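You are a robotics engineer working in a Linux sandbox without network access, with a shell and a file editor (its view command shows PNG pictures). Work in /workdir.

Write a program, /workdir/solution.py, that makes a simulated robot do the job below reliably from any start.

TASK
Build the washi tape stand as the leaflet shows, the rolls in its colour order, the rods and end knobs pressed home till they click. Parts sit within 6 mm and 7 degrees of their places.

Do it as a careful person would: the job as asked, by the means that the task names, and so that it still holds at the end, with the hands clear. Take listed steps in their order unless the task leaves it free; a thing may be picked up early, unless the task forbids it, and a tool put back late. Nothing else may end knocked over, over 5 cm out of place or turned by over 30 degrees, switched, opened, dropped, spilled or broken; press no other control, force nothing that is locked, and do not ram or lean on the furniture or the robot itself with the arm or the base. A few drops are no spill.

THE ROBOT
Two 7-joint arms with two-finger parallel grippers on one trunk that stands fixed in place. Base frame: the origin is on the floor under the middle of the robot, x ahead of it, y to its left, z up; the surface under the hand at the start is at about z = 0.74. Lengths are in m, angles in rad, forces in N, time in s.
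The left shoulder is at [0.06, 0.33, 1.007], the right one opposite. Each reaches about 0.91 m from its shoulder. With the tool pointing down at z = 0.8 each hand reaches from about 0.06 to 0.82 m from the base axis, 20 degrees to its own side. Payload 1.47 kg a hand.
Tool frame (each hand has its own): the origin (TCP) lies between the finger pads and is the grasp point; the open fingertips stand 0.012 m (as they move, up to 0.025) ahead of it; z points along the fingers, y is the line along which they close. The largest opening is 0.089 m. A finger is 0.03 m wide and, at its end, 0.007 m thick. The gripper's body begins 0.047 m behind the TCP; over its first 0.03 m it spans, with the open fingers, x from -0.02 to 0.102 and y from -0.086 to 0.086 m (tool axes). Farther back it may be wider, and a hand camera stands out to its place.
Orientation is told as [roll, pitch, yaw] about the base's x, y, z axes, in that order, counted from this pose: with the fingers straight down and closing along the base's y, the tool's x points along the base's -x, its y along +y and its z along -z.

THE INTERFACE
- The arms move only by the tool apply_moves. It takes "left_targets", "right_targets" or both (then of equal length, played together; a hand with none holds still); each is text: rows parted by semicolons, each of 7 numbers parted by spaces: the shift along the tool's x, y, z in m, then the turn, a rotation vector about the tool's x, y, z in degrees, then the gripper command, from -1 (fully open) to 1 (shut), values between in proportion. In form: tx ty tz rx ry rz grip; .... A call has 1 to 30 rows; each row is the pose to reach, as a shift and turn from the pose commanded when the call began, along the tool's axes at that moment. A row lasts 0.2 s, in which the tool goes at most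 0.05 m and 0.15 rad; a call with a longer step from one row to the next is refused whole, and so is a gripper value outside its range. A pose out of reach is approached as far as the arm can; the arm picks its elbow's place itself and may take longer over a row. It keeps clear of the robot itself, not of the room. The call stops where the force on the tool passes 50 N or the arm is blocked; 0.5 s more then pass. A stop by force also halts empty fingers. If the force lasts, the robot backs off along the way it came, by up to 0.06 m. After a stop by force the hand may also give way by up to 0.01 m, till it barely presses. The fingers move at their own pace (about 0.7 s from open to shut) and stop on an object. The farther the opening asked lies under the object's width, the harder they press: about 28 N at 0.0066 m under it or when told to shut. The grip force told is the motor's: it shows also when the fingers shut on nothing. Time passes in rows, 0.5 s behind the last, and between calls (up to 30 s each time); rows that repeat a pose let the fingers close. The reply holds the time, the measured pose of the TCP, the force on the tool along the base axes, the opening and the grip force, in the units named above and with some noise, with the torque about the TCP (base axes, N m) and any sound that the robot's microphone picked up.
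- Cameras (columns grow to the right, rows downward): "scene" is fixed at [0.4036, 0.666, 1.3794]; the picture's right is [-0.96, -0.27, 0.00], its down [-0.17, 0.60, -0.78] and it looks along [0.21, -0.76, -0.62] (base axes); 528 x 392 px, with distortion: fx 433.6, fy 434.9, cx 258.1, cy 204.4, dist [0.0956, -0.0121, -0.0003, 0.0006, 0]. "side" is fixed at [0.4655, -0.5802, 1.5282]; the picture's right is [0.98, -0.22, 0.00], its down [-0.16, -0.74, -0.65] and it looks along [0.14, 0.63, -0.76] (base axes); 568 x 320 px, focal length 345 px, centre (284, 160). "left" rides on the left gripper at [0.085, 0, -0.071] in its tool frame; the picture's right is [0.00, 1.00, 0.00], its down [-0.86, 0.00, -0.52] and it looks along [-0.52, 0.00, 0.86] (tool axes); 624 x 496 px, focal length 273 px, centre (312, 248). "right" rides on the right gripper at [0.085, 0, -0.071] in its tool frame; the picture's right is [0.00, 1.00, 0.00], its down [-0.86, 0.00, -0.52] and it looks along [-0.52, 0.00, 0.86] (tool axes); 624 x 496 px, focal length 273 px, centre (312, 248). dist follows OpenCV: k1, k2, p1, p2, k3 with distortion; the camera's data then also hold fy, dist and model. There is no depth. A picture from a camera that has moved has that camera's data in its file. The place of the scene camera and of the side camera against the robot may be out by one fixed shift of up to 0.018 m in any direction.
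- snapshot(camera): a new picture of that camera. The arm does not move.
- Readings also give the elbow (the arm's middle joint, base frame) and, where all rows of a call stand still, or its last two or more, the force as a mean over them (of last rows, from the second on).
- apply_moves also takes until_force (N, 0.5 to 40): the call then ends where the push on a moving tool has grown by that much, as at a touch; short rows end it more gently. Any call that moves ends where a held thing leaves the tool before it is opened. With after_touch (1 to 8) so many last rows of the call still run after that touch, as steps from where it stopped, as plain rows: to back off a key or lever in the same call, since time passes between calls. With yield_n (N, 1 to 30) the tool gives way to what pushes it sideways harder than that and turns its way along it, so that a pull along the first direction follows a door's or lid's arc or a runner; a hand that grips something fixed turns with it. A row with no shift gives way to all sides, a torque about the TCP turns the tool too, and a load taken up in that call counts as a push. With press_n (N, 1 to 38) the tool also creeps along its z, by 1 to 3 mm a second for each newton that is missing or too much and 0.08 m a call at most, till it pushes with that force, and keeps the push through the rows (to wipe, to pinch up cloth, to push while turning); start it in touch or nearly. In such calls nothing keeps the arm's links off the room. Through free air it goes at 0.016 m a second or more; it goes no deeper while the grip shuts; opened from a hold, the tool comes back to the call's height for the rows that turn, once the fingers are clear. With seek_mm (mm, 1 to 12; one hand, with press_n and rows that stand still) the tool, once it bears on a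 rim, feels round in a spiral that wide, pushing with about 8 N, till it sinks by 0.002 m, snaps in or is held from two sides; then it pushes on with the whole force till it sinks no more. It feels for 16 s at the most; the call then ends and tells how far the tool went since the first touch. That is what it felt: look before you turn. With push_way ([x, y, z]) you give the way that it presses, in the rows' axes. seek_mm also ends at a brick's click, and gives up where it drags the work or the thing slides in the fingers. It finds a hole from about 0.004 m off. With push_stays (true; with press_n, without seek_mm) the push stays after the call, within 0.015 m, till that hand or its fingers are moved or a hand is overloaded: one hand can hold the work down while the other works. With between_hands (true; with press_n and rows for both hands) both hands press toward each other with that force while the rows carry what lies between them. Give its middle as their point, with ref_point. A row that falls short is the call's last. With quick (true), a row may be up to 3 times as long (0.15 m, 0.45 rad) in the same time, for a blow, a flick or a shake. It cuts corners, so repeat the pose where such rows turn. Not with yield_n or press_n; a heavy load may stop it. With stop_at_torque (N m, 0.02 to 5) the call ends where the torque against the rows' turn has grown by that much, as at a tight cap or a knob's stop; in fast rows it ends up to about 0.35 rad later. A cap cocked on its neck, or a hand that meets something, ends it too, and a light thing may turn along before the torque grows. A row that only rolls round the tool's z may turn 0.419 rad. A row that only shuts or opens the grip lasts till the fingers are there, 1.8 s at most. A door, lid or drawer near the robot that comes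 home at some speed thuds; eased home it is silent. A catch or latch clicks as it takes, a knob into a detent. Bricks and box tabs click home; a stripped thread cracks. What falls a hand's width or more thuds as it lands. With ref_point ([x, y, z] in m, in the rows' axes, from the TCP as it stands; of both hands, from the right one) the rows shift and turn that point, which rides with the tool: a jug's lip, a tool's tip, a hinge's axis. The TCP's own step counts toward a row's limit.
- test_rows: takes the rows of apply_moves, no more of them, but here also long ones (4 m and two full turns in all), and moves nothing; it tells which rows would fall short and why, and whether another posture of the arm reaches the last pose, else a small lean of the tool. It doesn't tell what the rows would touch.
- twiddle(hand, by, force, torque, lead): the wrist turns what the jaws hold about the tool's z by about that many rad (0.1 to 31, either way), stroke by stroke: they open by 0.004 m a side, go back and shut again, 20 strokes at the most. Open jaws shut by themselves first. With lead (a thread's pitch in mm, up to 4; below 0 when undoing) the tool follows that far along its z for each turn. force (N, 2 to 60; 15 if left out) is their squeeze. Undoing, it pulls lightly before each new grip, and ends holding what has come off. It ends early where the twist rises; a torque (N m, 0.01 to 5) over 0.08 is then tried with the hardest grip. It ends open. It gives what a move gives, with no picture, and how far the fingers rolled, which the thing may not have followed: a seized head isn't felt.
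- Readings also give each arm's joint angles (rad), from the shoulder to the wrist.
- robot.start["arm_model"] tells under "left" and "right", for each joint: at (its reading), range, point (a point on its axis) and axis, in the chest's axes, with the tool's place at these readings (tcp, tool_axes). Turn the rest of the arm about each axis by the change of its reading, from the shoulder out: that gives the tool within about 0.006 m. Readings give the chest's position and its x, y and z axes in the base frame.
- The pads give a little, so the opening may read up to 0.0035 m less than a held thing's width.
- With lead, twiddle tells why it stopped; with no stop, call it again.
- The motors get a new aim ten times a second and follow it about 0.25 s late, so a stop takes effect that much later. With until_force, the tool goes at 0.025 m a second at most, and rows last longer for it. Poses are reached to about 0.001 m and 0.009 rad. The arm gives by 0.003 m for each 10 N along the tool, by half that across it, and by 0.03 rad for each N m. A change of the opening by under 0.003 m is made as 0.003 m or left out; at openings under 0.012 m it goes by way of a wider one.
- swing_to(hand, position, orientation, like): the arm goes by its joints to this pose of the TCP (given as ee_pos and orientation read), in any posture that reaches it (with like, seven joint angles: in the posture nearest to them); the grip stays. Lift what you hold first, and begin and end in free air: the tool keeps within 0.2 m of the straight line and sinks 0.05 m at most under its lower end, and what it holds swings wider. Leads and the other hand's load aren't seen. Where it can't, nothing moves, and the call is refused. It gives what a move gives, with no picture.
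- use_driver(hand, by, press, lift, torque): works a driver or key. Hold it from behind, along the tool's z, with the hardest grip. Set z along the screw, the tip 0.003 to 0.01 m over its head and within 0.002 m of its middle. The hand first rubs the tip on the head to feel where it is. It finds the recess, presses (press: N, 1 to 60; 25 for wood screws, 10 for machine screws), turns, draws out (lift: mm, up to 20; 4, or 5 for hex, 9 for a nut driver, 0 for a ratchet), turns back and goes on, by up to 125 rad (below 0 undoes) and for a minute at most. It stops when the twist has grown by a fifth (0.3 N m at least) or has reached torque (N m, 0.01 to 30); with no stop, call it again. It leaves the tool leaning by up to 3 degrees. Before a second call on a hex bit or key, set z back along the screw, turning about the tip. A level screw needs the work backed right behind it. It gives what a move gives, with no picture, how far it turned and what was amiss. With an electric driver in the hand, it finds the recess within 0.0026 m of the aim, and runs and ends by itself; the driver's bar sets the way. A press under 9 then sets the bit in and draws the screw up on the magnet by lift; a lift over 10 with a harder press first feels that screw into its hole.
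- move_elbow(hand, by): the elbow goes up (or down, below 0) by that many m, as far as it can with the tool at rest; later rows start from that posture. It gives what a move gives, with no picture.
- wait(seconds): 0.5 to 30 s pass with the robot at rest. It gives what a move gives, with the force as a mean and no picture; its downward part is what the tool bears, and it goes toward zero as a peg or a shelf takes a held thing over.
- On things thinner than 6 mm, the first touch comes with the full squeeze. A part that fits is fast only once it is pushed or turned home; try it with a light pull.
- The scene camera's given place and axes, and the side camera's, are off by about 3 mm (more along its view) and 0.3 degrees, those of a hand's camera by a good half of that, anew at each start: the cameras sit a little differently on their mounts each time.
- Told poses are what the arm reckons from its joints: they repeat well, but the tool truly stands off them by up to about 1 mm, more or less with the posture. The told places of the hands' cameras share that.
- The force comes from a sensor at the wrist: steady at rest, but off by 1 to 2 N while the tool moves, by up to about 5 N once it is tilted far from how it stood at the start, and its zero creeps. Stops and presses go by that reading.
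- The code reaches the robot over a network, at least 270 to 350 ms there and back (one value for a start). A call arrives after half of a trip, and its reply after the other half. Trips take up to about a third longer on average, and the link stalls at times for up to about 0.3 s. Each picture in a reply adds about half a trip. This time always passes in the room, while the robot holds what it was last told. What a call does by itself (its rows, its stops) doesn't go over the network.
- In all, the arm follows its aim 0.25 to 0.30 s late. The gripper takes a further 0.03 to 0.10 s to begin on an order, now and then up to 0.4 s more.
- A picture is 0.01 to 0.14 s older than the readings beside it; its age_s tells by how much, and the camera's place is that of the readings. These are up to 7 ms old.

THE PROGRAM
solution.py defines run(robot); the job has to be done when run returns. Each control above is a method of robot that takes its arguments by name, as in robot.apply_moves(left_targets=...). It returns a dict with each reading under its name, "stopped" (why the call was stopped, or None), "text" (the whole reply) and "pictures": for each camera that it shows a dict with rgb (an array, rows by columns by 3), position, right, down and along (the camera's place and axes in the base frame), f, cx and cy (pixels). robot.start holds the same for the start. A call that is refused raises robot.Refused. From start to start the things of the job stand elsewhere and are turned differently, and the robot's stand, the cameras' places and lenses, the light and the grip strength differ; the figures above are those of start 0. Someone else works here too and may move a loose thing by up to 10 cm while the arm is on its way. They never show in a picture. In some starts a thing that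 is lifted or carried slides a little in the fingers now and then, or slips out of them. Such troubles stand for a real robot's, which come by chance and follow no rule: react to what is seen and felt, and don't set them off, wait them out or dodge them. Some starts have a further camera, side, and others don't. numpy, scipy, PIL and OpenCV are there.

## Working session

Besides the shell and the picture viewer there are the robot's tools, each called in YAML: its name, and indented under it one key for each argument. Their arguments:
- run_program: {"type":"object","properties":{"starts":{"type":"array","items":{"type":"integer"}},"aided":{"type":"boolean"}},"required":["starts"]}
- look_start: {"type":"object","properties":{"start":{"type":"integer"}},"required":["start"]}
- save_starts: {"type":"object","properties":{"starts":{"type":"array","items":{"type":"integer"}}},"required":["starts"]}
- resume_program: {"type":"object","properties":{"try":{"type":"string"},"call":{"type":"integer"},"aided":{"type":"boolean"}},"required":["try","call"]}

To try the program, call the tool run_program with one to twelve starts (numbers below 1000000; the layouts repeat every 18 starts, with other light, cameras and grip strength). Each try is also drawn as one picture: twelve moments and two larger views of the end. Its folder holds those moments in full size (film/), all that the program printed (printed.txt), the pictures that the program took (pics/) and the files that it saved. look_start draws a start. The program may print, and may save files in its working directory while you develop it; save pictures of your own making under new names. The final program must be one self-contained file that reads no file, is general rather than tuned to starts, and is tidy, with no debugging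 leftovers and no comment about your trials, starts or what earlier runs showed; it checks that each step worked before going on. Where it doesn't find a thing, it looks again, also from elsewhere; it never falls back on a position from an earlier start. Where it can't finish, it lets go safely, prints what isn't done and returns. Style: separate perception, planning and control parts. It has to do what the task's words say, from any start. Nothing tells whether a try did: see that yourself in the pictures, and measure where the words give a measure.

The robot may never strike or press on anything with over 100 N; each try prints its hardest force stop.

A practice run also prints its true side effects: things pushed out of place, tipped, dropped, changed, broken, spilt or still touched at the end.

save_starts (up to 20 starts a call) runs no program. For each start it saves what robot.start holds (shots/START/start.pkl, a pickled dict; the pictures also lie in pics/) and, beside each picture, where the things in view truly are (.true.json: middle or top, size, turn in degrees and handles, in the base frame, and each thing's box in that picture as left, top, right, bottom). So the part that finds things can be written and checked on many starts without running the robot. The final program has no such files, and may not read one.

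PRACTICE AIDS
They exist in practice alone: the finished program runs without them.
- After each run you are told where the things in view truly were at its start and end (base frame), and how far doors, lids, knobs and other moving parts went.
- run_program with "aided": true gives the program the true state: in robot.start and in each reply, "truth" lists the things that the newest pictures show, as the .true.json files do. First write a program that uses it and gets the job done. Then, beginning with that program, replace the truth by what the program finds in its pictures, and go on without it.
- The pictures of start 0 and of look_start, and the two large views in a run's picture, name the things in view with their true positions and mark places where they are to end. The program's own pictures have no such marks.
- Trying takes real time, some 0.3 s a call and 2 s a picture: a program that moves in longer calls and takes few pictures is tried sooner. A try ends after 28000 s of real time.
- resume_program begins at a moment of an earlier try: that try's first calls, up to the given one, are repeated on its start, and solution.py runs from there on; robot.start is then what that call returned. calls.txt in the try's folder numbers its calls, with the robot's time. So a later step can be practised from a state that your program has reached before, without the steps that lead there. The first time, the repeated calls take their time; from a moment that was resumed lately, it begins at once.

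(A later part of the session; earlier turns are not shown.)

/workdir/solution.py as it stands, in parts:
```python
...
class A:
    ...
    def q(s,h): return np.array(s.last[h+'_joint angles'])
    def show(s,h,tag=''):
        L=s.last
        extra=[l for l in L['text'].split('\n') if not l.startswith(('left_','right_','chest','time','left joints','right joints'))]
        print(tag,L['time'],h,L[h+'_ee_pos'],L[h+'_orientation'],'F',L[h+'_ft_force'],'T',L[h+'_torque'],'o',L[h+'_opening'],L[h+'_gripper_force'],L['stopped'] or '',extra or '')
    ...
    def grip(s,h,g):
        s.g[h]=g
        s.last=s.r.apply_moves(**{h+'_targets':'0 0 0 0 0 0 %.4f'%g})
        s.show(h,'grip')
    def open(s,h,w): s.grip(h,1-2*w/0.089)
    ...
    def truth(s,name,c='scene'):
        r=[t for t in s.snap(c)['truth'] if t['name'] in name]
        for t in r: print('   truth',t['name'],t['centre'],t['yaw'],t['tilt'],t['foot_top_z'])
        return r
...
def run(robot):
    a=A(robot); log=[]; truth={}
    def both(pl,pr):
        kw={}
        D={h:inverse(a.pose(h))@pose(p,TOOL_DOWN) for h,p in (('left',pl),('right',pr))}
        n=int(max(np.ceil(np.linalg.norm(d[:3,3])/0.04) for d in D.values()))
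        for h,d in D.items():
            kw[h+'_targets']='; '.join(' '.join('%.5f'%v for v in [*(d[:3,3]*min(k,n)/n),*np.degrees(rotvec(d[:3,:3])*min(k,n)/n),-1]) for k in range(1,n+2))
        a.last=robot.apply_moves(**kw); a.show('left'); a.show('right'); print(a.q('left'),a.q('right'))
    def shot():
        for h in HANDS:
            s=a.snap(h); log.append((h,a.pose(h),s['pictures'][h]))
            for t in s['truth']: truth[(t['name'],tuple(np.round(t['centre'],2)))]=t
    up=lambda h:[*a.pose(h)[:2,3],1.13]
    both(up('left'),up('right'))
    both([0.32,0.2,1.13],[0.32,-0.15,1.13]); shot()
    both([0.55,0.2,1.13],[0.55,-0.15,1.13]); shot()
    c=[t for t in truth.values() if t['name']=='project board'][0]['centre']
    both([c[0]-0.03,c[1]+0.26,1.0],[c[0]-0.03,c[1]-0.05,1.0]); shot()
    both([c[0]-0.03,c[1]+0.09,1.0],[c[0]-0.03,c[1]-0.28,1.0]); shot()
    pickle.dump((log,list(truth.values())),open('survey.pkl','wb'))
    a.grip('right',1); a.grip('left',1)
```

run_program:
  starts: [0,1,2,3,4,5,6,7,8]
  aided: true

```text
start 0: the program ran to its end; ended at 18 s after 15 calls; force stops 0; side effects: none; picture: runs/018_start0/film.png
truly, at the start (base frame, m): upright middle [0.555, 0.051, 0.757], turned -90.0 degrees; washi roll middle [0.753, -0.242, 0.756], turned -41.0 degrees; washi roll middle [0.668, 0.193, 0.756], turned -13.0 degrees; washi roll middle [0.661, -0.32, 0.747], turned 7.0 degrees; washi roll middle [0.738, -0.114, 0.756], turned -99.0 degrees; washi roll middle [0.507, -0.197, 0.756], turned -27.0 degrees; washi roll middle [0.625, 0.295, 0.756], turned -3.0 degrees; washi roll middle [0.53, -0.278, 0.756], turned 133.0 degrees; washi roll middle [0.494, -0.124, 0.756], turned 165.0 degrees; washi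 roll middle [0.606, -0.161, 0.756], turned -132.0 degrees; long rod middle [0.73, 0.3, 0.809], turned 90.0 degrees; end knob middle [0.56, 0.289, 0.757], turned -22.0 degrees; short rod middle [0.751, 0.167, 0.761], turned 149.0 degrees; end knob middle [0.545, 0.205, 0.757], turned 90.0 degrees; project board middle [0.64, 0.05, 0.752], turned -90.0 degrees; stand base middle [0.7, 0.05, 0.764], turned -90.0 degrees
truly, at the end (base frame, m): upright middle [0.555, 0.051, 0.757], turned -90.0 degrees; washi roll middle [0.753, -0.242, 0.756], turned -41.0 degrees; washi roll middle [0.668, 0.193, 0.756], turned -13.0 degrees; washi roll middle [0.661, -0.32, 0.747], turned 7.0 degrees; washi roll middle [0.738, -0.114, 0.756], turned -99.0 degrees; washi roll middle [0.507, -0.197, 0.756], turned -27.0 degrees; washi roll middle [0.625, 0.295, 0.756], turned -3.0 degrees; washi roll middle [0.53, -0.278, 0.756], turned 133.0 degrees; washi roll middle [0.494, -0.124, 0.756], turned 165.0 degrees; washi roll middle [0.606, -0.161, 0.756], turned -132.0 degrees; long rod middle [0.73, 0.3, 0.809], turned 90.0 degrees; end knob middle [0.56, 0.289, 0.757], turned -22.0 degrees; short rod middle [0.751, 0.167, 0.761], turned 149.0 degrees; end knob middle [0.545, 0.205, 0.757], turned 90.0 degrees; stand base middle [0.7, 0.05, 0.764], turned -90.0 degrees; project board middle [0.64, 0.05, 0.752], turned -90.0 degrees
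 1.8 left [0.3558, 0.1636, 1.1296] [0.0, 0.0, 0.0] F [0.2, -0.3, -0.1] T [0.05, 0.02, -0.01] o 0.0888 0.0  
 1.8 right [0.4389, -0.1441, 1.1297] [0.0, 0.0, 0.002] F [0.2, 0.3, -0.1] T [-0.04, 0.03, 0.0] o 0.0888 0.1  
[ 1.031 -0.487 -0.37   1.997 -0.171  1.602 -2.445] [ 1.447 -0.272 -0.831  1.751 -0.201  1.578 -2.51 ]
 3.4 left [0.3198, 0.1997, 1.13] [0.0, 0.0, 0.0] F [0.0, -0.3, 0.0] T [0.04, 0.0, -0.01] o 0.0888 0.0  
 3.4 right [0.3203, -0.1505, 1.1302] [-0.001, -0.002, 0.002] F [0.3, 0.4, 0.1] T [-0.07, 0.05, 0.01] o 0.0888 0.1  
[ 0.998 -0.654 -0.333  2.103 -0.201  1.662 -2.429] [ 1.393 -0.634 -0.508  2.04  -0.295  1.667 -2.199]
 6.8 left [0.5504, 0.1997, 1.1302] [0.0, 0.0, 0.0] F [0.2, -0.1, 0.1] T [0.02, 0.04, 0.0] o 0.0888 0.0  
 6.8 right [0.5506, -0.1513, 1.1296] [0.0, 0.002, -0.007] F [0.1, 0.3, 0.1] T [-0.05, 0.01, 0.01] o 0.0888 0.0  
[ 0.906  0.173 -0.74   1.41   0.117  1.604 -2.964] [ 1.194  0.339 -1.093  1.325  0.3    1.653 -2.985]
 10.1 left [0.6094, 0.3102, 1.0003] [0.0, 0.0, 0.0] F [0.1, -0.1, 0.1] T [0.01, 0.03, 0.0] o 0.0888 0.1  
 10.1 right [0.6093, 0.0001, 0.9995] [-0.002, 0.004, -0.002] F [0.2, 0.4, 0.1] T [-0.08, 0.02, 0.01] o 0.0888 0.0  
[-0.182  0.26   0.251  1.627 -0.066  1.262 -3.06 ] [ 1.007  0.792 -0.892  1.028  0.586  1.555 -2.862]
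 13.5 left [0.6104, 0.1399, 0.9997] [0.0, 0.0, 0.0] F [0.0, -0.5, 0.1] T [0.06, 0.01, -0.01] o 0.0888 0.1  
 13.5 right [0.611, -0.2296, 1.0003] [0.002, -0.005, 0.004] F [0.4, 0.4, 0.0] T [-0.06, 0.06, 0.01] o 0.0888 0.0  
[ 0.059  0.391  0.347  1.461 -0.134  1.314 -2.726] [ 0.56   0.311 -0.452  1.583  0.141  1.274 -3.058]
grip 16.1 right [0.6107, -0.2296, 1.0001] [0.002, -0.005, 0.004] F [0.4, 0.5, 0.1] T [-0.08, 0.07, 0.01] o 0.0 22.9  
grip 17.8 left [0.6104, 0.1399, 0.9996] [0.0, 0.0, 0.0] F [0.0, 0.1, -0.1] T [-0.02, 0.0, 0.01] o 0.0 19.4

start 1: the program ran to its end; ended at 18 s after 15 calls; force stops 0; side effects: none; picture: runs/018_start1/film.png
truly, at the start (base frame, m): upright middle [0.348, 0.101, 0.757], turned 96.0 degrees; washi roll middle [0.403, -0.245, 0.753], turned -68.0 degrees; washi roll middle [0.408, 0.232, 0.756], turned 129.0 degrees; washi roll middle [0.501, -0.277, 0.747], turned -101.0 degrees; washi roll middle [0.537, 0.091, 0.756], turned -178.0 degrees; washi roll middle [0.499, -0.024, 0.756], turned -105.0 degrees; washi roll middle [0.412, 0.344, 0.756], turned 175.0 degrees; washi roll middle [0.531, -0.106, 0.756], turned -76.0 degrees; washi roll middle [0.302, -0.04, 0.756], turned -36.0 degrees; washi roll middle [0.426, -0.099, 0.756], turned -137.0 degrees; long rod middle [0.48, 0.35, 0.809], turned 90.0 degrees; end knob middle [0.287, 0.307, 0.757], turned 75.0 degrees; short rod middle [0.478, 0.24, 0.761], turned 163.0 degrees; end knob middle [0.301, 0.227, 0.757], turned -76.0 degrees; stand base middle [0.45, 0.1, 0.764], turned -90.0 degrees; project board middle [0.39, 0.1, 0.752], turned -90.0 degrees
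truly, at the end (base frame, m): upright middle [0.348, 0.101, 0.757], turned 96.0 degrees; washi roll middle [0.403, -0.245, 0.753], turned -68.0 degrees; washi roll middle [0.408, 0.232, 0.756], turned 129.0 degrees; washi roll middle [0.501, -0.277, 0.747], turned -101.0 degrees; washi roll middle [0.537, 0.091, 0.756], turned -178.0 degrees; washi roll middle [0.499, -0.024, 0.756], turned -105.0 degrees; washi roll middle [0.412, 0.344, 0.756], turned 175.0 degrees; washi roll middle [0.531, -0.106, 0.756], turned -76.0 degrees; washi roll middle [0.302, -0.04, 0.756], turned -36.0 degrees; washi roll middle [0.426, -0.099, 0.756], turned -137.0 degrees; long rod middle [0.48, 0.35, 0.809], turned 90.0 degrees; end knob middle [0.287, 0.307, 0.757], turned 75.0 degrees; short rod middle [0.478, 0.24, 0.761], turned 163.0 degrees; end knob middle [0.301, 0.227, 0.757], turned -76.0 degrees; stand base middle [0.45, 0.1, 0.764], turned -90.0 degrees; project board middle [0.39, 0.1, 0.752], turned -90.0 degrees
 1.7 left [0.4576, 0.2742, 1.1301] [0.0, 0.0, 0.0] F [-0.1, -0.3, 0.1] T [0.04, -0.01, 0.0] o 0.0888 0.0  
 1.7 right [0.4379, -0.1504, 1.1303] [0.0, -0.002, 0.0] F [-0.1, 0.1, -0.2] T [-0.02, -0.02, 0.0] o 0.0888 0.2  
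[ 1.578 -0.628 -0.981  1.791 -0.515  1.714 -2.524] [ 1.431 -0.29  -0.819  1.763 -0.211  1.58  -2.508]
 3.5 left [0.3197, 0.2009, 1.1297] [0.0, -0.002, 0.0] F [-0.1, 0.0, 0.2] T [-0.01, -0.01, 0.0] o 0.0888 0.0  
 3.5 right [0.3198, -0.1502, 1.1298] [0.0, -0.002, 0.0] F [0.3, 0.0, 0.2] T [0.0, 0.04, 0.0] o 0.0888 0.1  
[ 1.435 -0.794 -0.553  2.089 -0.391  1.751 -2.189] [ 1.381 -0.632 -0.499  2.044 -0.288  1.662 -2.203]
 6.6 left [0.5514, 0.2021, 1.1297] [0.0, 0.002, 0.003] F [0.3, 0.8, 0.1] T [-0.09, 0.03, 0.01] o 0.0888 0.0  
 6.6 right [0.5498, -0.1493, 1.1291] [0.0, 0.0, 0.0] F [0.1, 0.3, 0.3] T [-0.03, 0.02, 0.0] o 0.0888 0.1  
[ 2.346 -0.377 -1.785  1.395 -0.368  1.656 -2.627] [ 1.194  0.33  -1.079  1.332  0.29   1.646 -2.981]
 10.3 left [0.3594, 0.3586, 0.9998] [0.0, 0.0, 0.0] F [0.1, 0.0, 0.1] T [0.0, 0.02, 0.0] o 0.0888 0.1  
 10.3 right [0.3592, 0.0501, 1.0003] [0.0, 0.0, 0.0] F [-0.1, 0.2, -0.3] T [-0.03, -0.02, 0.0] o 0.0888 0.0  
[ 1.052 -1.    -0.799  2.438 -0.648  1.538 -2.571] [ 1.721  0.038 -0.831  1.915  0.03   1.201 -2.262]
 13.5 left [0.3594, 0.19, 1.0001] [0.0, 0.0, 0.0] F [-0.5, 0.2, 0.3] T [-0.02, -0.08, 0.0] o 0.0888 0.0  
 13.5 right [0.3601, -0.1803, 1.0005] [0.0, 0.0, 0.0] F [0.2, -0.1, -0.1] T [0.02, 0.02, 0.0] o 0.0888 0.1  
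[ 1.318 -0.686 -0.7    2.391 -0.433  1.333 -2.292] [ 1.445 -0.723 -0.77   2.372 -0.49   1.36  -2.215]
grip 16.1 right [0.3602, -0.18, 1.0004] [0.0, 0.0, 0.0] F [0.0, 0.2, -0.7] T [-0.02, 0.0, 0.0] o 0.0 22.9  
grip 17.7 left [0.3596, 0.1895, 1.0001] [0.0, 0.0, 0.0] F [-0.3, -0.1, 0.1] T [0.01, -0.05, 0.0] o 0.0 22.9

start 2: the program ran to its end; ended at 18 s after 15 calls; force stops 0; side effects: none; picture: runs/018_start2/film.png
truly, at the start (base frame, m): upright middle [0.377, 0.044, 0.757], turned 120.0 degrees; washi roll middle [0.597, -0.228, 0.756], turned -179.0 degrees; washi roll middle [0.48, 0.235, 0.756], turned 50.0 degrees; washi roll middle [0.49, -0.185, 0.756], turned -70.0 degrees; washi roll middle [0.65, -0.156, 0.754], turned 177.0 degrees; washi roll middle [0.482, -0.067, 0.756], turned 25.0 degrees; washi roll middle [0.466, 0.319, 0.756], turned 30.0 degrees; washi roll middle [0.581, -0.071, 0.756], turned -100.0 degrees; washi roll middle [0.398, -0.176, 0.756], turned -13.0 degrees; washi roll middle [0.329, -0.122, 0.754], turned 178.0 degrees; long rod middle [0.58, 0.35, 0.809], turned 90.0 degrees; end knob middle [0.395, 0.33, 0.757], turned 90.0 degrees; short rod middle [0.647, 0.414, 0.759], turned 9.0 degrees; end knob middle [0.372, 0.229, 0.757], turned -18.0 degrees; stand base middle [0.55, 0.1, 0.764], turned -90.0 degrees; project board middle [0.49, 0.1, 0.752], turned -90.0 degrees
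truly, at the end (base frame, m): upright middle [0.377, 0.044, 0.757], turned 120.0 degrees; washi roll middle [0.597, -0.228, 0.756], turned -179.0 degrees; washi roll middle [0.48, 0.235, 0.756], turned 50.0 degrees; washi roll middle [0.49, -0.185, 0.756], turned -70.0 degrees; washi roll middle [0.65, -0.156, 0.754], turned 177.0 degrees; washi roll middle [0.482, -0.067, 0.756], turned 25.0 degrees; washi roll middle [0.466, 0.319, 0.756], turned 30.0 degrees; washi roll middle [0.581, -0.071, 0.756], turned -100.0 degrees; washi roll middle [0.398, -0.176, 0.756], turned -13.0 degrees; washi roll middle [0.329, -0.122, 0.754], turned 178.0 degrees; long rod middle [0.58, 0.35, 0.809], turned 90.0 degrees; end knob middle [0.395, 0.33, 0.757], turned 90.0 degrees; short rod middle [0.647, 0.414, 0.759], turned 9.0 degrees; end knob middle [0.372, 0.229, 0.757], turned -18.0 degrees; stand base middle [0.55, 0.1, 0.764], turned -90.0 degrees; project board middle [0.49, 0.1, 0.752], turned -90.0 degrees
 1.7 left [0.4537, 0.3604, 1.1301] [0.0, -0.002, 0.002] F [0.7, -0.4, 0.0] T [0.05, 0.1, -0.01] o 0.0887 0.0  
 1.7 right [0.4532, -0.093, 1.1296] [0.0, 0.0, 0.0] F [0.0, -0.1, 0.2] T [0.02, -0.01, 0.01] o 0.0887 0.1  
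[-1.208 -0.459  0.845  1.829  0.339  1.625  2.745] [ 0.436 -0.044  0.103  1.623  0.003  1.562 -2.602]
 3.9 left [0.3188, 0.1997, 1.1297] [0.0, -0.002, 0.0] F [0.6, 0.2, -0.2] T [-0.03, 0.09, -0.01] o 0.0887 0.0  
 3.9 right [0.3202, -0.1503, 1.13] [0.0, 0.0, 0.0] F [-0.2, 0.0, 0.0] T [0.0, -0.03, 0.0] o 0.0887 0.1  
[-0.908 -1.009  0.66   2.056  0.585  1.92   2.848] [ 0.459 -0.522  0.101  2.054  0.051  1.607 -2.595]
 7.1 left [0.5504, 0.1997, 1.1297] [0.0, 0.002, -0.002] F [0.7, 0.0, 0.0] T [0.0, 0.09, 0.0] o 0.0887 0.1  
 7.1 right [0.5493, -0.15, 1.1304] [0.0, 0.0, 0.0] F [-0.3, 0.2, 0.0] T [-0.04, -0.04, 0.01] o 0.0887 0.0  
[-1.817 -0.688  1.445  1.361  0.705  1.813  2.932] [ 0.372  0.19  -0.023  1.339  0.005  1.614 -2.793]
 10.6 left [0.4595, 0.3603, 0.9994] [0.0, 0.002, 0.0] F [0.5, -0.1, 0.1] T [0.01, 0.07, 0.0] o 0.0887 0.0  
 10.6 right [0.4599, 0.0506, 0.9999] [0.0, 0.0, 0.0] F [-0.1, 0.0, 0.2] T [0.0, -0.02, 0.0] o 0.0887 0.1  
[-1.503 -0.764  1.105  2.157  0.674  1.431  2.489] [ 0.62   0.264  0.162  1.618 -0.044  1.265 -2.353]
 13.8 left [0.4604, 0.19, 1.0005] [0.0, 0.002, 0.0] F [0.6, 0.5, 0.3] T [-0.07, 0.09, 0.0] o 0.0887 0.0  
 13.8 right [0.4604, -0.1809, 1.0002] [0.0, 0.0, 0.0] F [-0.1, 0.0, 0.2] T [0.0, -0.01, 0.0] o 0.0887 0.1  
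[-1.286 -0.904  1.182  2.061  0.813  1.545  2.81 ] [ 0.379 -0.161 -0.021  2.119 -0.003  1.183 -2.782]
grip 16.3 right [0.4605, -0.1804, 1.0003] [0.0, 0.0, 0.0] F [0.0, 0.2, 0.0] T [-0.02, 0.0, 0.0] o 0.0 22.7  
grip 17.9 left [0.4603, 0.1898, 1.0004] [0.0, 0.002, 0.0] F [0.6, 0.6, 0.2] T [-0.09, 0.1, 0.0] o 0.0 22.6

start 3: the program ran to its end; ended at 20 s after 15 calls; force stops 0; side effects: none; picture: runs/018_start3/film.png
truly, at the start (base frame, m): upright middle [0.4, 0.075, 0.757], turned -145.0 degrees; washi roll middle [0.567, -0.215, 0.756], turned -124.0 degrees; washi roll middle [0.461, 0.207, 0.756], turned 4.0 degrees; washi roll middle [0.493, -0.238, 0.754], turned -91.0 degrees; washi roll middle [0.623, -0.119, 0.756], turned 48.0 degrees; washi roll middle [0.622, -0.033, 0.756], turned 40.0 degrees; washi roll middle [0.335, 0.408, 0.755], turned -157.0 degrees; washi roll middle [0.363, -0.026, 0.756], turned -2.0 degrees; washi roll middle [0.352, -0.112, 0.756], turned 98.0 degrees; washi roll middle [0.35, -0.193, 0.756], turned -34.0 degrees; long rod middle [0.58, 0.35, 0.809], turned 90.0 degrees; end knob middle [0.395, 0.33, 0.757], turned 90.0 degrees; short rod middle [0.632, 0.214, 0.761], turned -56.0 degrees; end knob middle [0.36, 0.25, 0.757], turned -57.0 degrees; stand base middle [0.55, 0.1, 0.764], turned -90.0 degrees; project board middle [0.49, 0.1, 0.752], turned -90.0 degrees
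truly, at the end (base frame, m): upright middle [0.4, 0.075, 0.757], turned -145.0 degrees; washi roll middle [0.567, -0.215, 0.756], turned -124.0 degrees; washi roll middle [0.461, 0.207, 0.756], turned 4.0 degrees; washi roll middle [0.493, -0.238, 0.754], turned -91.0 degrees; washi roll middle [0.623, -0.119, 0.756], turned 48.0 degrees; washi roll middle [0.622, -0.033, 0.756], turned 40.0 degrees; washi roll middle [0.335, 0.408, 0.755], turned -157.0 degrees; washi roll middle [0.363, -0.026, 0.756], turned -2.0 degrees; washi roll middle [0.352, -0.112, 0.756], turned 98.0 degrees; washi roll middle [0.35, -0.193, 0.756], turned -34.0 degrees; long rod middle [0.58, 0.35, 0.809], turned 90.0 degrees; end knob middle [0.395, 0.33, 0.757], turned 90.0 degrees; short rod middle [0.632, 0.214, 0.761], turned -56.0 degrees; end knob middle [0.36, 0.25, 0.757], turned -57.0 degrees; stand base middle [0.55, 0.1, 0.764], turned -90.0 degrees; project board middle [0.49, 0.1, 0.752], turned -90.0 degrees
 1.5 left [0.4938, 0.2381, 1.1304] [0.0, -0.002, 0.0] F [0.1, 0.2, -0.4] T [-0.03, 0.02, -0.01] o 0.0887 0.0  
 1.5 right [0.4468, -0.1209, 1.1303] [0.0, 0.0, 0.002] F [-0.1, 0.3, -0.1] T [-0.05, -0.02, -0.01] o 0.0887 0.1  
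[ 0.609 -0.105 -0.37   1.679 -0.038  1.559 -2.901] [ 0.717 -0.112 -0.204  1.693 -0.023  1.557 -2.628]
 3.6 left [0.3203, 0.1993, 1.1301] [0.0, -0.002, 0.0] F [0.0, 0.3, 0.0] T [-0.05, 0.0, 0.0] o 0.0887 0.2  
 3.6 right [0.3196, -0.1497, 1.1295] [0.0, 0.0, 0.002] F [-0.1, -0.3, 0.1] T [0.04, -0.02, 0.0] o 0.0887 0.1  
[ 0.661 -0.607 -0.126  2.108 -0.073  1.635 -2.588] [ 0.742 -0.522 -0.093  2.054 -0.047  1.606 -2.484]
 7.5 left [0.5506, 0.2008, 1.1292] [0.0, 0.004, -0.002] F [-0.2, 0.1, 0.2] T [-0.02, -0.04, 0.0] o 0.0887 0.0  
 7.5 right [0.5498, -0.1512, 1.1299] [0.002, 0.0, -0.009] F [-0.3, -0.3, 0.2] T [0.05, -0.05, 0.0] o 0.0887 0.0  
[ 0.571  0.145 -0.354  1.408  0.051  1.602 -2.92 ] [ 0.606  0.195 -0.304  1.34   0.059  1.613 -2.824]
 11.3 left [0.4594, 0.3593, 0.9991] [0.0, 0.005, -0.002] F [-0.2, 0.0, 0.1] T [0.01, -0.03, 0.0] o 0.0887 0.0  
 11.3 right [0.4594, 0.0497, 0.9994] [0.0, 0.002, 0.0] F [0.3, -0.1, 0.1] T [0.01, 0.03, -0.01] o 0.0887 0.0  
[ 0.579 -0.302 -0.586  2.203 -0.178  1.203 -3.063] [ 0.845  0.258 -0.098  1.623  0.026  1.262 -2.4  ]
 15.0 left [0.4605, 0.1899, 1.0003] [0.002, -0.004, 0.0] F [0.3, 0.1, -0.1] T [-0.02, 0.04, 0.01] o 0.0887 0.0  
 15.0 right [0.461, -0.1803, 1.0006] [-0.003, -0.002, 0.002] F [-0.3, 0.0, 0.1] T [0.0, -0.04, -0.01] o 0.0887 0.0  
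[ 0.723 -0.185 -0.36   2.131 -0.073  1.182 -2.744] [ 0.716 -0.169 -0.333  2.115 -0.065  1.185 -2.733]
grip 17.9 right [0.4611, -0.1799, 1.0007] [-0.003, -0.002, 0.002] F [-0.3, 0.0, 0.2] T [0.0, -0.05, -0.01] o 0.0 22.9  
grip 19.7 left [0.4605, 0.1904, 1.0003] [0.002, -0.004, 0.002] F [0.1, 0.3, 0.0] T [-0.05, 0.01, 0.0] o 0.0 19.6

start 4: the program ran to its end; ended at 18 s after 15 calls; force stops 0; side effects: none; picture: runs/018_start4/film.png
truly, at the start (base frame, m): upright middle [0.548, 0.029, 0.757], turned 110.0 degrees; washi roll middle [0.669, -0.321, 0.747], turned 21.0 degrees; washi roll middle [0.63, 0.185, 0.756], turned 50.0 degrees; washi roll middle [0.751, -0.329, 0.747], turned 59.0 degrees; washi roll middle [0.781, -0.085, 0.756], turned 112.0 degrees; washi roll middle [0.747, -0.159, 0.756], turned -133.0 degrees; washi roll middle [0.611, 0.296, 0.756], turned -47.0 degrees; washi roll middle [0.661, -0.164, 0.756], turned -36.0 degrees; washi roll middle [0.565, -0.107, 0.756], turned 111.0 degrees; washi roll middle [0.569, -0.292, 0.753], turned -18.0 degrees; long rod middle [0.73, 0.3, 0.809], turned 90.0 degrees; end knob middle [0.545, 0.28, 0.757], turned 90.0 degrees; short rod middle [0.491, 0.219, 0.761], turned 71.0 degrees; end knob middle [0.528, 0.158, 0.757], turned -91.0 degrees; project board middle [0.64, 0.05, 0.752], turned -90.0 degrees; stand base middle [0.7, 0.05, 0.764], turned -90.0 degrees
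truly, at the end (base frame, m): upright middle [0.548, 0.029, 0.757], turned 110.0 degrees; washi roll middle [0.669, -0.321, 0.747], turned 21.0 degrees; washi roll middle [0.63, 0.185, 0.756], turned 50.0 degrees; washi roll middle [0.751, -0.329, 0.747], turned 59.0 degrees; washi roll middle [0.781, -0.085, 0.756], turned 112.0 degrees; washi roll middle [0.747, -0.159, 0.756], turned -133.0 degrees; washi roll middle [0.611, 0.296, 0.756], turned -47.0 degrees; washi roll middle [0.661, -0.164, 0.756], turned -36.0 degrees; washi roll middle [0.565, -0.107, 0.756], turned 111.0 degrees; washi roll middle [0.569, -0.292, 0.753], turned -18.0 degrees; long rod middle [0.73, 0.3, 0.809], turned 90.0 degrees; end knob middle [0.545, 0.28, 0.757], turned 90.0 degrees; short rod middle [0.491, 0.219, 0.761], turned 71.0 degrees; end knob middle [0.528, 0.158, 0.757], turned -91.0 degrees; stand base middle [0.7, 0.05, 0.764], turned -90.0 degrees; project board middle [0.64, 0.05, 0.752], turned -90.0 degrees
 1.5 left [0.4369, 0.1507, 1.1306] [0.0, 0.0, 0.002] F [-0.3, 0.1, 0.2] T [-0.01, -0.04, 0.0] o 0.0888 0.1  
 1.5 right [0.4046, -0.2234, 1.1303] [-0.002, -0.002, 0.0] F [0.0, 0.0, 0.2] T [-0.01, -0.01, 0.0] o 0.0888 0.1  
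[ 0.695 -0.19  -0.218  1.77  -0.04   1.557 -2.66 ] [ 1.368 -0.576 -0.733  1.922 -0.377  1.663 -2.456]
 3.5 left [0.3203, 0.2001, 1.1288] [0.0, 0.0, 0.002] F [0.0, 0.2, 0.2] T [-0.04, 0.02, 0.0] o 0.0888 0.0  
 3.5 right [0.3197, -0.1502, 1.13] [0.003, 0.0, 0.0] F [0.2, 0.2, 0.2] T [-0.04, 0.03, 0.0] o 0.0888 0.0  
[ 0.686 -0.611 -0.143  2.114 -0.082  1.634 -2.578] [ 1.388 -0.634 -0.506  2.044 -0.291  1.663 -2.201]
 7.0 left [0.5504, 0.1985, 1.1305] [-0.003, -0.002, -0.009] F [-0.3, 0.0, 0.1] T [0.0, -0.04, 0.0] o 0.0888 0.2  
 7.0 right [0.551, -0.1509, 1.1295] [0.003, 0.002, 0.0] F [0.1, 0.2, 0.3] T [-0.04, 0.01, 0.0] o 0.0888 0.0  
[ 0.595  0.141 -0.375  1.412  0.054  1.595 -2.925] [ 1.194  0.342 -1.098  1.325  0.309  1.653 -2.995]
 10.3 left [0.6088, 0.3113, 1.0005] [0.002, 0.002, 0.002] F [0.0, 0.3, 0.1] T [-0.05, 0.0, 0.01] o 0.0888 0.0  
 10.3 right [0.6092, -0.0004, 0.9988] [-0.007, 0.0, -0.002] F [0.1, 0.4, 0.0] T [-0.06, 0.01, 0.0] o 0.0888 0.0  
[-0.161  0.257  0.225  1.627 -0.061  1.265 -3.065] [ 1.011  0.787 -0.887  1.037  0.576  1.546 -2.861]
 13.8 left [0.6108, 0.1396, 0.9996] [0.002, 0.002, 0.0] F [-0.7, 0.0, 0.0] T [-0.02, -0.1, 0.01] o 0.0888 0.1  
 13.8 right [0.611, -0.2299, 0.9998] [0.007, 0.0, 0.0] F [-0.1, 0.0, 0.2] T [0.0, -0.01, 0.0] o 0.0888 0.1  
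[ 0.08   0.391  0.321  1.456 -0.127  1.318 -2.73 ] [ 0.562  0.316 -0.459  1.58   0.15   1.281 -3.061]
grip 16.6 right [0.6107, -0.2299, 0.9999] [0.007, 0.0, 0.0] F [-0.1, 0.0, 0.2] T [-0.01, -0.01, 0.0] o 0.0 19.6  
grip 18.2 left [0.6108, 0.1396, 0.9996] [0.002, 0.002, 0.002] F [-0.5, 0.2, 0.2] T [-0.04, -0.07, 0.0] o 0.0 22.9

start 5: the program crashed; ended at 8 s after 7 calls; force stops 0; side effects: none; picture: runs/018_start5/film.png
truly, at the start (base frame, m): upright middle [0.498, 0.014, 0.757], turned 100.0 degrees; washi roll middle [0.662, -0.294, 0.753], turned 178.0 degrees; washi roll middle [0.565, 0.182, 0.756], turned -93.0 degrees; washi roll middle [0.543, -0.352, 0.747], turned -31.0 degrees; washi roll middle [0.633, 0.175, 0.756], turned 1.0 degrees; washi roll middle [0.463, -0.288, 0.754], turned 73.0 degrees; washi roll middle [0.511, 0.291, 0.756], turned -89.0 degrees; washi roll middle [0.668, -0.156, 0.756], turned 44.0 degrees; washi roll middle [0.583, -0.152, 0.756], turned -139.0 degrees; washi roll middle [0.409, -0.074, 0.756], turned -108.0 degrees; long rod middle [0.63, 0.3, 0.809], turned 90.0 degrees; end knob middle [0.45, 0.237, 0.757], turned -55.0 degrees; short rod middle [0.378, 0.086, 0.758], turned -147.0 degrees; end knob middle [0.46, 0.171, 0.757], turned 65.0 degrees; project board middle [0.54, 0.05, 0.752], turned -90.0 degrees; stand base middle [0.6, 0.05, 0.764], turned -90.0 degrees
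truly, at the end (base frame, m): upright middle [0.498, 0.014, 0.757], turned 100.0 degrees; washi roll middle [0.662, -0.294, 0.753], turned 178.0 degrees; washi roll middle [0.565, 0.182, 0.756], turned -93.0 degrees; washi roll middle [0.543, -0.352, 0.747], turned -31.0 degrees; washi roll middle [0.633, 0.175, 0.756], turned 1.0 degrees; washi roll middle [0.463, -0.288, 0.754], turned 73.0 degrees; washi roll middle [0.511, 0.291, 0.756], turned -89.0 degrees; washi roll middle [0.668, -0.156, 0.756], turned 44.0 degrees; washi roll middle [0.583, -0.152, 0.756], turned -139.0 degrees; washi roll middle [0.409, -0.074, 0.756], turned -108.0 degrees; long rod middle [0.63, 0.3, 0.809], turned 90.0 degrees; end knob middle [0.45, 0.237, 0.757], turned -55.0 degrees; short rod middle [0.378, 0.086, 0.758], turned -147.0 degrees; end knob middle [0.46, 0.171, 0.757], turned 65.0 degrees; stand base middle [0.6, 0.05, 0.764], turned -90.0 degrees; leaflet middle [0.806, 0.142, 0.873], turned -90.0 degrees
 1.5 left [0.4454, 0.2215, 1.13] [-0.002, -0.002, 0.0] F [0.1, -0.2, -0.1] T [0.03, 0.02, 0.0] o 0.0888 0.1  
 1.5 right [0.4087, -0.215, 1.1303] [0.0, -0.004, 0.0] F [0.2, 0.2, 0.0] T [-0.02, 0.02, 0.0] o 0.0888 0.1  
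[ 1.286 -0.384 -0.791  1.819 -0.269  1.597 -2.616] [ 1.384 -0.552 -0.744  1.908 -0.367  1.649 -2.454]
 3.4 left [0.3198, 0.1997, 1.13] [0.0, -0.002, 0.002] F [0.3, -0.1, 0.2] T [0.02, 0.05, 0.0] o 0.0888 0.0  
 3.4 right [0.3201, -0.1501, 1.1306] [0.0, 0.005, -0.004] F [0.1, 0.0, 0.0] T [0.0, 0.02, 0.01] o 0.0888 0.0  
[ 1.218 -0.712 -0.454  2.098 -0.293  1.696 -2.314] [ 1.396 -0.63  -0.513  2.037 -0.29   1.67  -2.197]
 6.6 left [0.5506, 0.1995, 1.129] [0.002, 0.004, -0.002] F [0.3, 0.0, -0.3] T [0.0, 0.04, 0.01] o 0.0888 0.1  
 6.6 right [0.5503, -0.1496, 1.1295] [-0.002, -0.002, 0.002] F [0.3, 0.1, -0.1] T [-0.02, 0.05, 0.0] o 0.0888 0.0  
[ 1.14   0.237 -1.044  1.405  0.204  1.618 -3.026] [ 1.206  0.339 -1.1    1.33   0.298  1.648 -2.99 ]
Traceback (most recent call last):
  File "solution.py", line 205, in run
    c=[t for t in truth.values() if t['name']=='project board'][0]['centre']
      ~~~~~~~~~~~~~~~~~~~~~~~~~~~~~~~~~~~~~~~~~~~~~~~~~~~~~~~~~^^^
IndexError: list index out of range

start 6: the program ran to its end; ended at 18 s after 15 calls; force stops 0; side effects: none; picture: runs/018_start6/film.png
truly, at the start (base frame, m): upright middle [0.455, -0.049, 0.757], turned -90.0 degrees; washi roll middle [0.549, -0.423, 0.747], turned -47.0 degrees; washi roll middle [0.383, -0.064, 0.755], turned 46.0 degrees; washi roll middle [0.657, -0.376, 0.756], turned 82.0 degrees; washi roll middle [0.472, -0.391, 0.753], turned -81.0 degrees; washi roll middle [0.66, -0.176, 0.756], turned 139.0 degrees; washi roll middle [0.512, 0.164, 0.756], turned 10.0 degrees; washi roll middle [0.55, -0.245, 0.756], turned -50.0 degrees; washi roll middle [0.378, -0.184, 0.753], turned 61.0 degrees; washi roll middle [0.385, -0.26, 0.755], turned 50.0 degrees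; long rod middle [0.63, 0.2, 0.809], turned 90.0 degrees; end knob middle [0.445, 0.18, 0.757], turned 90.0 degrees; short rod middle [0.681, 0.082, 0.761], turned -82.0 degrees; end knob middle [0.421, 0.094, 0.757], turned 7.0 degrees; project board middle [0.54, -0.05, 0.752], turned -90.0 degrees; stand base middle [0.6, -0.05, 0.764], turned -90.0 degrees
truly, at the end (base frame, m): upright middle [0.455, -0.049, 0.757], turned -90.0 degrees; washi roll middle [0.549, -0.423, 0.747], turned -47.0 degrees; washi roll middle [0.383, -0.064, 0.755], turned 46.0 degrees; washi roll middle [0.657, -0.376, 0.756], turned 82.0 degrees; washi roll middle [0.472, -0.391, 0.753], turned -81.0 degrees; washi roll middle [0.66, -0.176, 0.756], turned 139.0 degrees; washi roll middle [0.512, 0.164, 0.756], turned 10.0 degrees; washi roll middle [0.55, -0.245, 0.756], turned -50.0 degrees; washi roll middle [0.378, -0.184, 0.753], turned 61.0 degrees; washi roll middle [0.385, -0.26, 0.755], turned 50.0 degrees; long rod middle [0.63, 0.2, 0.809], turned 90.0 degrees; end knob middle [0.445, 0.18, 0.757], turned 90.0 degrees; short rod middle [0.681, 0.082, 0.761], turned -82.0 degrees; end knob middle [0.421, 0.094, 0.757], turned 7.0 degrees; stand base middle [0.6, -0.05, 0.764], turned -90.0 degrees; project board middle [0.54, -0.05, 0.752], turned -90.0 degrees
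 1.6 left [0.4491, 0.1113, 1.1303] [0.002, 0.0, 0.002] F [0.0, 0.1, -0.2] T [-0.01, 0.01, 0.01] o 0.0887 0.0  
 1.6 right [0.379, -0.2646, 1.1298] [-0.002, 0.0, 0.002] F [-0.3, 0.2, -0.1] T [-0.02, -0.05, 0.0] o 0.0887 0.0  
[ 0.569 -0.086 -0.052  1.667 -0.005  1.56  -2.623] [ 1.306 -0.728 -0.674  2.004 -0.435  1.731 -2.449]
 3.5 left [0.3204, 0.1993, 1.1291] [0.0, 0.0, 0.002] F [-0.1, -0.1, -0.3] T [0.01, -0.02, 0.01] o 0.0887 0.1  
 3.5 right [0.321, -0.1498, 1.1304] [0.001, 0.0, 0.0] F [0.0, 0.4, 0.1] T [-0.05, -0.01, 0.0] o 0.0887 0.1  
[ 0.553 -0.6   -0.058  2.112 -0.033  1.63  -2.635] [ 1.384 -0.627 -0.504  2.039 -0.288  1.663 -2.204]
 7.2 left [0.5502, 0.1999, 1.1306] [0.002, 0.0, 0.002] F [-0.1, 0.1, 0.0] T [-0.01, -0.01, 0.01] o 0.0887 0.0  
 7.2 right [0.55, -0.1512, 1.13] [0.003, 0.002, 0.0] F [-0.1, -0.2, 0.0] T [0.03, -0.03, -0.01] o 0.0887 0.1  
[ 0.473  0.138 -0.241  1.408  0.031  1.6   -2.904] [ 1.171  0.318 -1.051  1.332  0.279  1.646 -2.976]
 10.1 left [0.5093, 0.2096, 1.0] [-0.007, -0.004, -0.007] F [0.0, 0.2, -0.1] T [-0.03, 0.01, 0.01] o 0.0887 0.1  
 10.1 right [0.5103, -0.0999, 0.9998] [0.001, 0.002, 0.0] F [0.0, -0.1, 0.2] T [0.02, -0.01, 0.0] o 0.0887 0.1  
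[ 0.48  -0.038 -0.216  1.99  -0.003  1.185 -2.885] [ 1.466  0.199 -1.077  1.822  0.188  1.232 -2.808]
 13.6 left [0.5112, 0.0395, 0.9995] [0.004, 0.002, 0.0] F [0.1, -0.1, 0.1] T [0.02, 0.01, 0.0] o 0.0887 0.0  
 13.6 right [0.5084, -0.33, 1.0006] [-0.004, -0.004, -0.002] F [-0.1, 0.0, 0.2] T [0.01, -0.02, 0.0] o 0.0887 0.1  
[ 0.623  0.209 -0.058  1.688  0.01   1.248 -2.578] [ 1.311 -0.286 -1.194  2.039 -0.286  1.222 -2.908]
grip 16.5 right [0.5085, -0.3297, 1.0007] [-0.004, -0.004, -0.002] F [-0.1, 0.1, 0.1] T [0.0, -0.02, 0.0] o 0.0 23.3  
grip 18.2 left [0.5112, 0.0398, 0.9994] [0.004, 0.002, 0.0] F [0.1, -0.2, -0.2] T [0.03, 0.01, 0.0] o 0.0 22.9

start 7: the program crashed; ended at 8 s after 7 calls; force stops 0; side effects: none; picture: runs/018_start7/film.png
truly, at the start (base frame, m): upright middle [0.405, 0.001, 0.757], turned -90.0 degrees; washi roll middle [0.53, -0.367, 0.747], turned 66.0 degrees; washi roll middle [0.479, 0.116, 0.756], turned 1.0 degrees; washi roll middle [0.533, -0.269, 0.756], turned 50.0 degrees; washi roll middle [0.58, -0.135, 0.756], turned 90.0 degrees; washi roll middle [0.399, -0.124, 0.756], turned -3.0 degrees; washi roll middle [0.504, 0.189, 0.756], turned 165.0 degrees; washi roll middle [0.644, -0.256, 0.755], turned -46.0 degrees; washi roll middle [0.421, -0.342, 0.753], turned 116.0 degrees; washi roll middle [0.327, -0.11, 0.753], turned -161.0 degrees; long rod middle [0.58, 0.25, 0.809], turned 90.0 degrees; end knob middle [0.418, 0.225, 0.757], turned -133.0 degrees; short rod middle [0.342, 0.168, 0.761], turned -47.0 degrees; end knob middle [0.404, 0.134, 0.757], turned -105.0 degrees; stand base middle [0.55, 0.0, 0.764], turned -90.0 degrees; project board middle [0.49, 0.0, 0.752], turned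 -90.0 degrees
truly, at the end (base frame, m): upright middle [0.405, 0.001, 0.757], turned -90.0 degrees; washi roll middle [0.53, -0.367, 0.747], turned 66.0 degrees; washi roll middle [0.479, 0.116, 0.756], turned 1.0 degrees; washi roll middle [0.533, -0.269, 0.756], turned 50.0 degrees; washi roll middle [0.58, -0.135, 0.756], turned 90.0 degrees; washi roll middle [0.399, -0.124, 0.756], turned -3.0 degrees; washi roll middle [0.504, 0.189, 0.756], turned 165.0 degrees; washi roll middle [0.644, -0.256, 0.755], turned -46.0 degrees; washi roll middle [0.421, -0.342, 0.753], turned 116.0 degrees; washi roll middle [0.327, -0.11, 0.753], turned -161.0 degrees; long rod middle [0.58, 0.25, 0.809], turned 90.0 degrees; end knob middle [0.418, 0.225, 0.757], turned -133.0 degrees; short rod middle [0.342, 0.168, 0.761], turned -47.0 degrees; end knob middle [0.404, 0.134, 0.757], turned -105.0 degrees; leaflet middle [0.758, 0.075, 0.873], turned -91.0 degrees; stand base middle [0.55, 0.0, 0.764], turned -90.0 degrees
 1.7 left [0.443, 0.2366, 1.1302] [0.0, -0.002, 0.0] F [0.0, 0.0, -0.2] T [0.0, 0.0, 0.0] o 0.0889 0.0  
 1.7 right [0.4357, -0.1543, 1.1298] [0.0, 0.0, 0.002] F [-0.1, -0.2, -0.2] T [0.03, -0.03, 0.0] o 0.0889 0.1  
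[ 1.398 -0.476 -0.859  1.829 -0.356  1.632 -2.566] [ 1.45  -0.316 -0.827  1.775 -0.23   1.585 -2.498]
 3.5 left [0.3199, 0.1999, 1.13] [0.002, -0.002, 0.0] F [0.2, 0.0, 0.0] T [0.0, 0.04, -0.01] o 0.0889 0.0  
 3.5 right [0.3208, -0.1498, 1.1296] [0.0, -0.001, 0.002] F [-0.2, -0.4, -0.2] T [0.05, -0.04, 0.0] o 0.0889 0.2  
[ 1.285 -0.733 -0.487  2.094 -0.323  1.71  -2.278] [ 1.391 -0.63  -0.508  2.042 -0.293  1.663 -2.203]
 6.6 left [0.5507, 0.2, 1.1295] [-0.002, 0.002, -0.002] F [0.0, -0.2, 0.2] T [0.04, 0.02, -0.01] o 0.0889 0.1  
 6.6 right [0.5497, -0.1507, 1.1304] [0.0, 0.0, 0.002] F [-0.1, -0.1, -0.1] T [0.02, -0.01, 0.02] o 0.0889 0.0  
[ 1.213  0.272 -1.155  1.405  0.25   1.623 -3.06 ] [ 1.201  0.335 -1.096  1.33   0.298  1.651 -2.99 ]
Traceback (most recent call last):
  File "solution.py", line 205, in run
    c=[t for t in truth.values() if t['name']=='project board'][0]['centre']
      ~~~~~~~~~~~~~~~~~~~~~~~~~~~~~~~~~~~~~~~~~~~~~~~~~~~~~~~~~^^^
IndexError: list index out of range

start 8: the program ran to its end; ended at 18 s after 15 calls; force stops 0; side effects: none; picture: runs/018_start8/film.png
truly, at the start (base frame, m): upright middle [0.306, -0.09, 0.757], turned -85.0 degrees; washi roll middle [0.493, -0.369, 0.756], turned -69.0 degrees; washi roll middle [0.227, -0.039, 0.753], turned -32.0 degrees; washi roll middle [0.423, -0.368, 0.756], turned 98.0 degrees; washi roll middle [0.335, 0.057, 0.756], turned 115.0 degrees; washi roll middle [0.39, -0.185, 0.756], turned -150.0 degrees; washi roll middle [0.42, 0.162, 0.756], turned 93.0 degrees; washi roll middle [0.48, -0.26, 0.756], turned 130.0 degrees; washi roll middle [0.23, -0.289, 0.754], turned 22.0 degrees; washi roll middle [0.39, -0.26, 0.756], turned -110.0 degrees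; long rod middle [0.48, 0.2, 0.809], turned 90.0 degrees; end knob middle [0.295, 0.18, 0.757], turned 90.0 degrees; short rod middle [0.531, -0.107, 0.761], turned 75.0 degrees; end knob middle [0.27, 0.112, 0.757], turned -70.0 degrees; stand base middle [0.45, -0.05, 0.764], turned -90.0 degrees; project board middle [0.39, -0.05, 0.752], turned -90.0 degrees
truly, at the end (base frame, m): upright middle [0.306, -0.09, 0.757], turned -85.0 degrees; washi roll middle [0.493, -0.369, 0.756], turned -69.0 degrees; washi roll middle [0.227, -0.039, 0.753], turned -32.0 degrees; washi roll middle [0.423, -0.368, 0.756], turned 98.0 degrees; washi roll middle [0.335, 0.057, 0.756], turned 115.0 degrees; washi roll middle [0.39, -0.185, 0.756], turned -150.0 degrees; washi roll middle [0.42, 0.162, 0.756], turned 93.0 degrees; washi roll middle [0.48, -0.26, 0.756], turned 130.0 degrees; washi roll middle [0.23, -0.289, 0.754], turned 22.0 degrees; washi roll middle [0.39, -0.26, 0.756], turned -110.0 degrees; long rod middle [0.48, 0.2, 0.809], turned 90.0 degrees; end knob middle [0.295, 0.18, 0.757], turned 90.0 degrees; short rod middle [0.531, -0.107, 0.761], turned 75.0 degrees; end knob middle [0.27, 0.112, 0.757], turned -70.0 degrees; stand base middle [0.45, -0.05, 0.764], turned -90.0 degrees; project board middle [0.39, -0.05, 0.752], turned -90.0 degrees
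 1.8 left [0.3833, 0.0797, 1.1301] [0.0, 0.0, 0.0] F [-0.2, -0.2, -0.6] T [0.03, -0.02, 0.0] o 0.0888 0.1  
 1.8 right [0.4684, -0.3219, 1.1298] [0.0, 0.0, 0.002] F [0.0, 0.2, 0.0] T [-0.05, 0.01, -0.01] o 0.0888 0.0  
[ 0.745 -0.215 -0.073  1.799 -0.016  1.557 -2.468] [ 1.299 -0.473 -0.956  1.784 -0.382  1.637 -2.773]
 4.1 left [0.3201, 0.1998, 1.1299] [0.0, 0.0, 0.002] F [-0.7, 0.2, -0.3] T [-0.04, -0.12, 0.0] o 0.0888 0.0  
 4.1 right [0.3194, -0.1497, 1.1302] [0.0, 0.0, 0.002] F [0.3, 0.4, 0.1] T [-0.07, 0.05, 0.02] o 0.0888 0.2  
[ 0.688 -0.609 -0.143  2.11  -0.082  1.637 -2.574] [ 1.279 -0.6   -0.442  2.046 -0.246  1.648 -2.253]
 7.4 left [0.5498, 0.1994, 1.1297] [0.0, 0.002, 0.002] F [-0.2, -0.3, -0.6] T [0.04, -0.04, 0.0] o 0.0888 0.0  
 7.4 right [0.5504, -0.1513, 1.1297] [0.0, 0.0, 0.002] F [0.2, 0.2, 0.0] T [-0.04, 0.03, 0.0] o 0.0888 0.1  
[ 0.599  0.141 -0.379  1.412  0.052  1.599 -2.916] [ 1.101  0.288 -0.941  1.332  0.232  1.635 -2.948]
 10.6 left [0.3604, 0.2112, 0.9997] [0.002, -0.002, 0.0] F [0.1, -0.3, -0.3] T [0.05, 0.0, 0.01] o 0.0888 0.1  
 10.6 right [0.3603, -0.0985, 1.0007] [0.0, -0.002, -0.007] F [0.2, 0.2, 0.2] T [-0.04, 0.04, 0.0] o 0.0888 0.0  
[ 0.641 -0.541 -0.22   2.433 -0.12   1.241 -2.649] [ 1.388 -0.415 -0.634  2.267 -0.258  1.225 -2.25 ]
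 13.9 left [0.3595, 0.039, 1.0005] [0.002, 0.0, 0.0] F [0.1, 0.2, -0.1] T [-0.03, 0.01, 0.0] o 0.0888 0.0  
 13.9 right [0.3605, -0.3301, 0.9991] [0.003, 0.005, 0.0] F [0.3, 0.3, 0.1] T [-0.04, 0.07, 0.0] o 0.0888 0.1  
[ 0.785 -0.194 -0.014  2.15  -0.003  1.185 -2.368] [ 1.038 -0.915 -0.756  2.449 -0.572  1.473 -2.56 ]
grip 16.5 right [0.3604, -0.3302, 0.999] [0.002, 0.005, 0.0] F [0.3, 0.3, 0.3] T [-0.05, 0.05, 0.0] o 0.0 22.6  
grip 18.2 left [0.3594, 0.0389, 1.0004] [0.0, 0.0, 0.0] F [-0.3, -0.1, -0.3] T [0.01, -0.05, 0.0] o 0.0 22.5
```

```bash
cd /workdir; python - <<'EOF'
s=open('solution.py').read()
s=s.replace("c=[t for t in truth.values() if t['name']=='project board'][0]['centre']","c=np.array([t for t in truth.values() if t['name']=='stand base'][0]['centre'])-[0.06,0,0]")
s=s.replace("; a.show('left'); a.show('right'); print(a.q('left'),a.q('right'))","").replace("    a.grip('right',1); a.grip('left',1)\n","")
open('solution.py','w').write(s)
EOF
```

```text
(no output)
```

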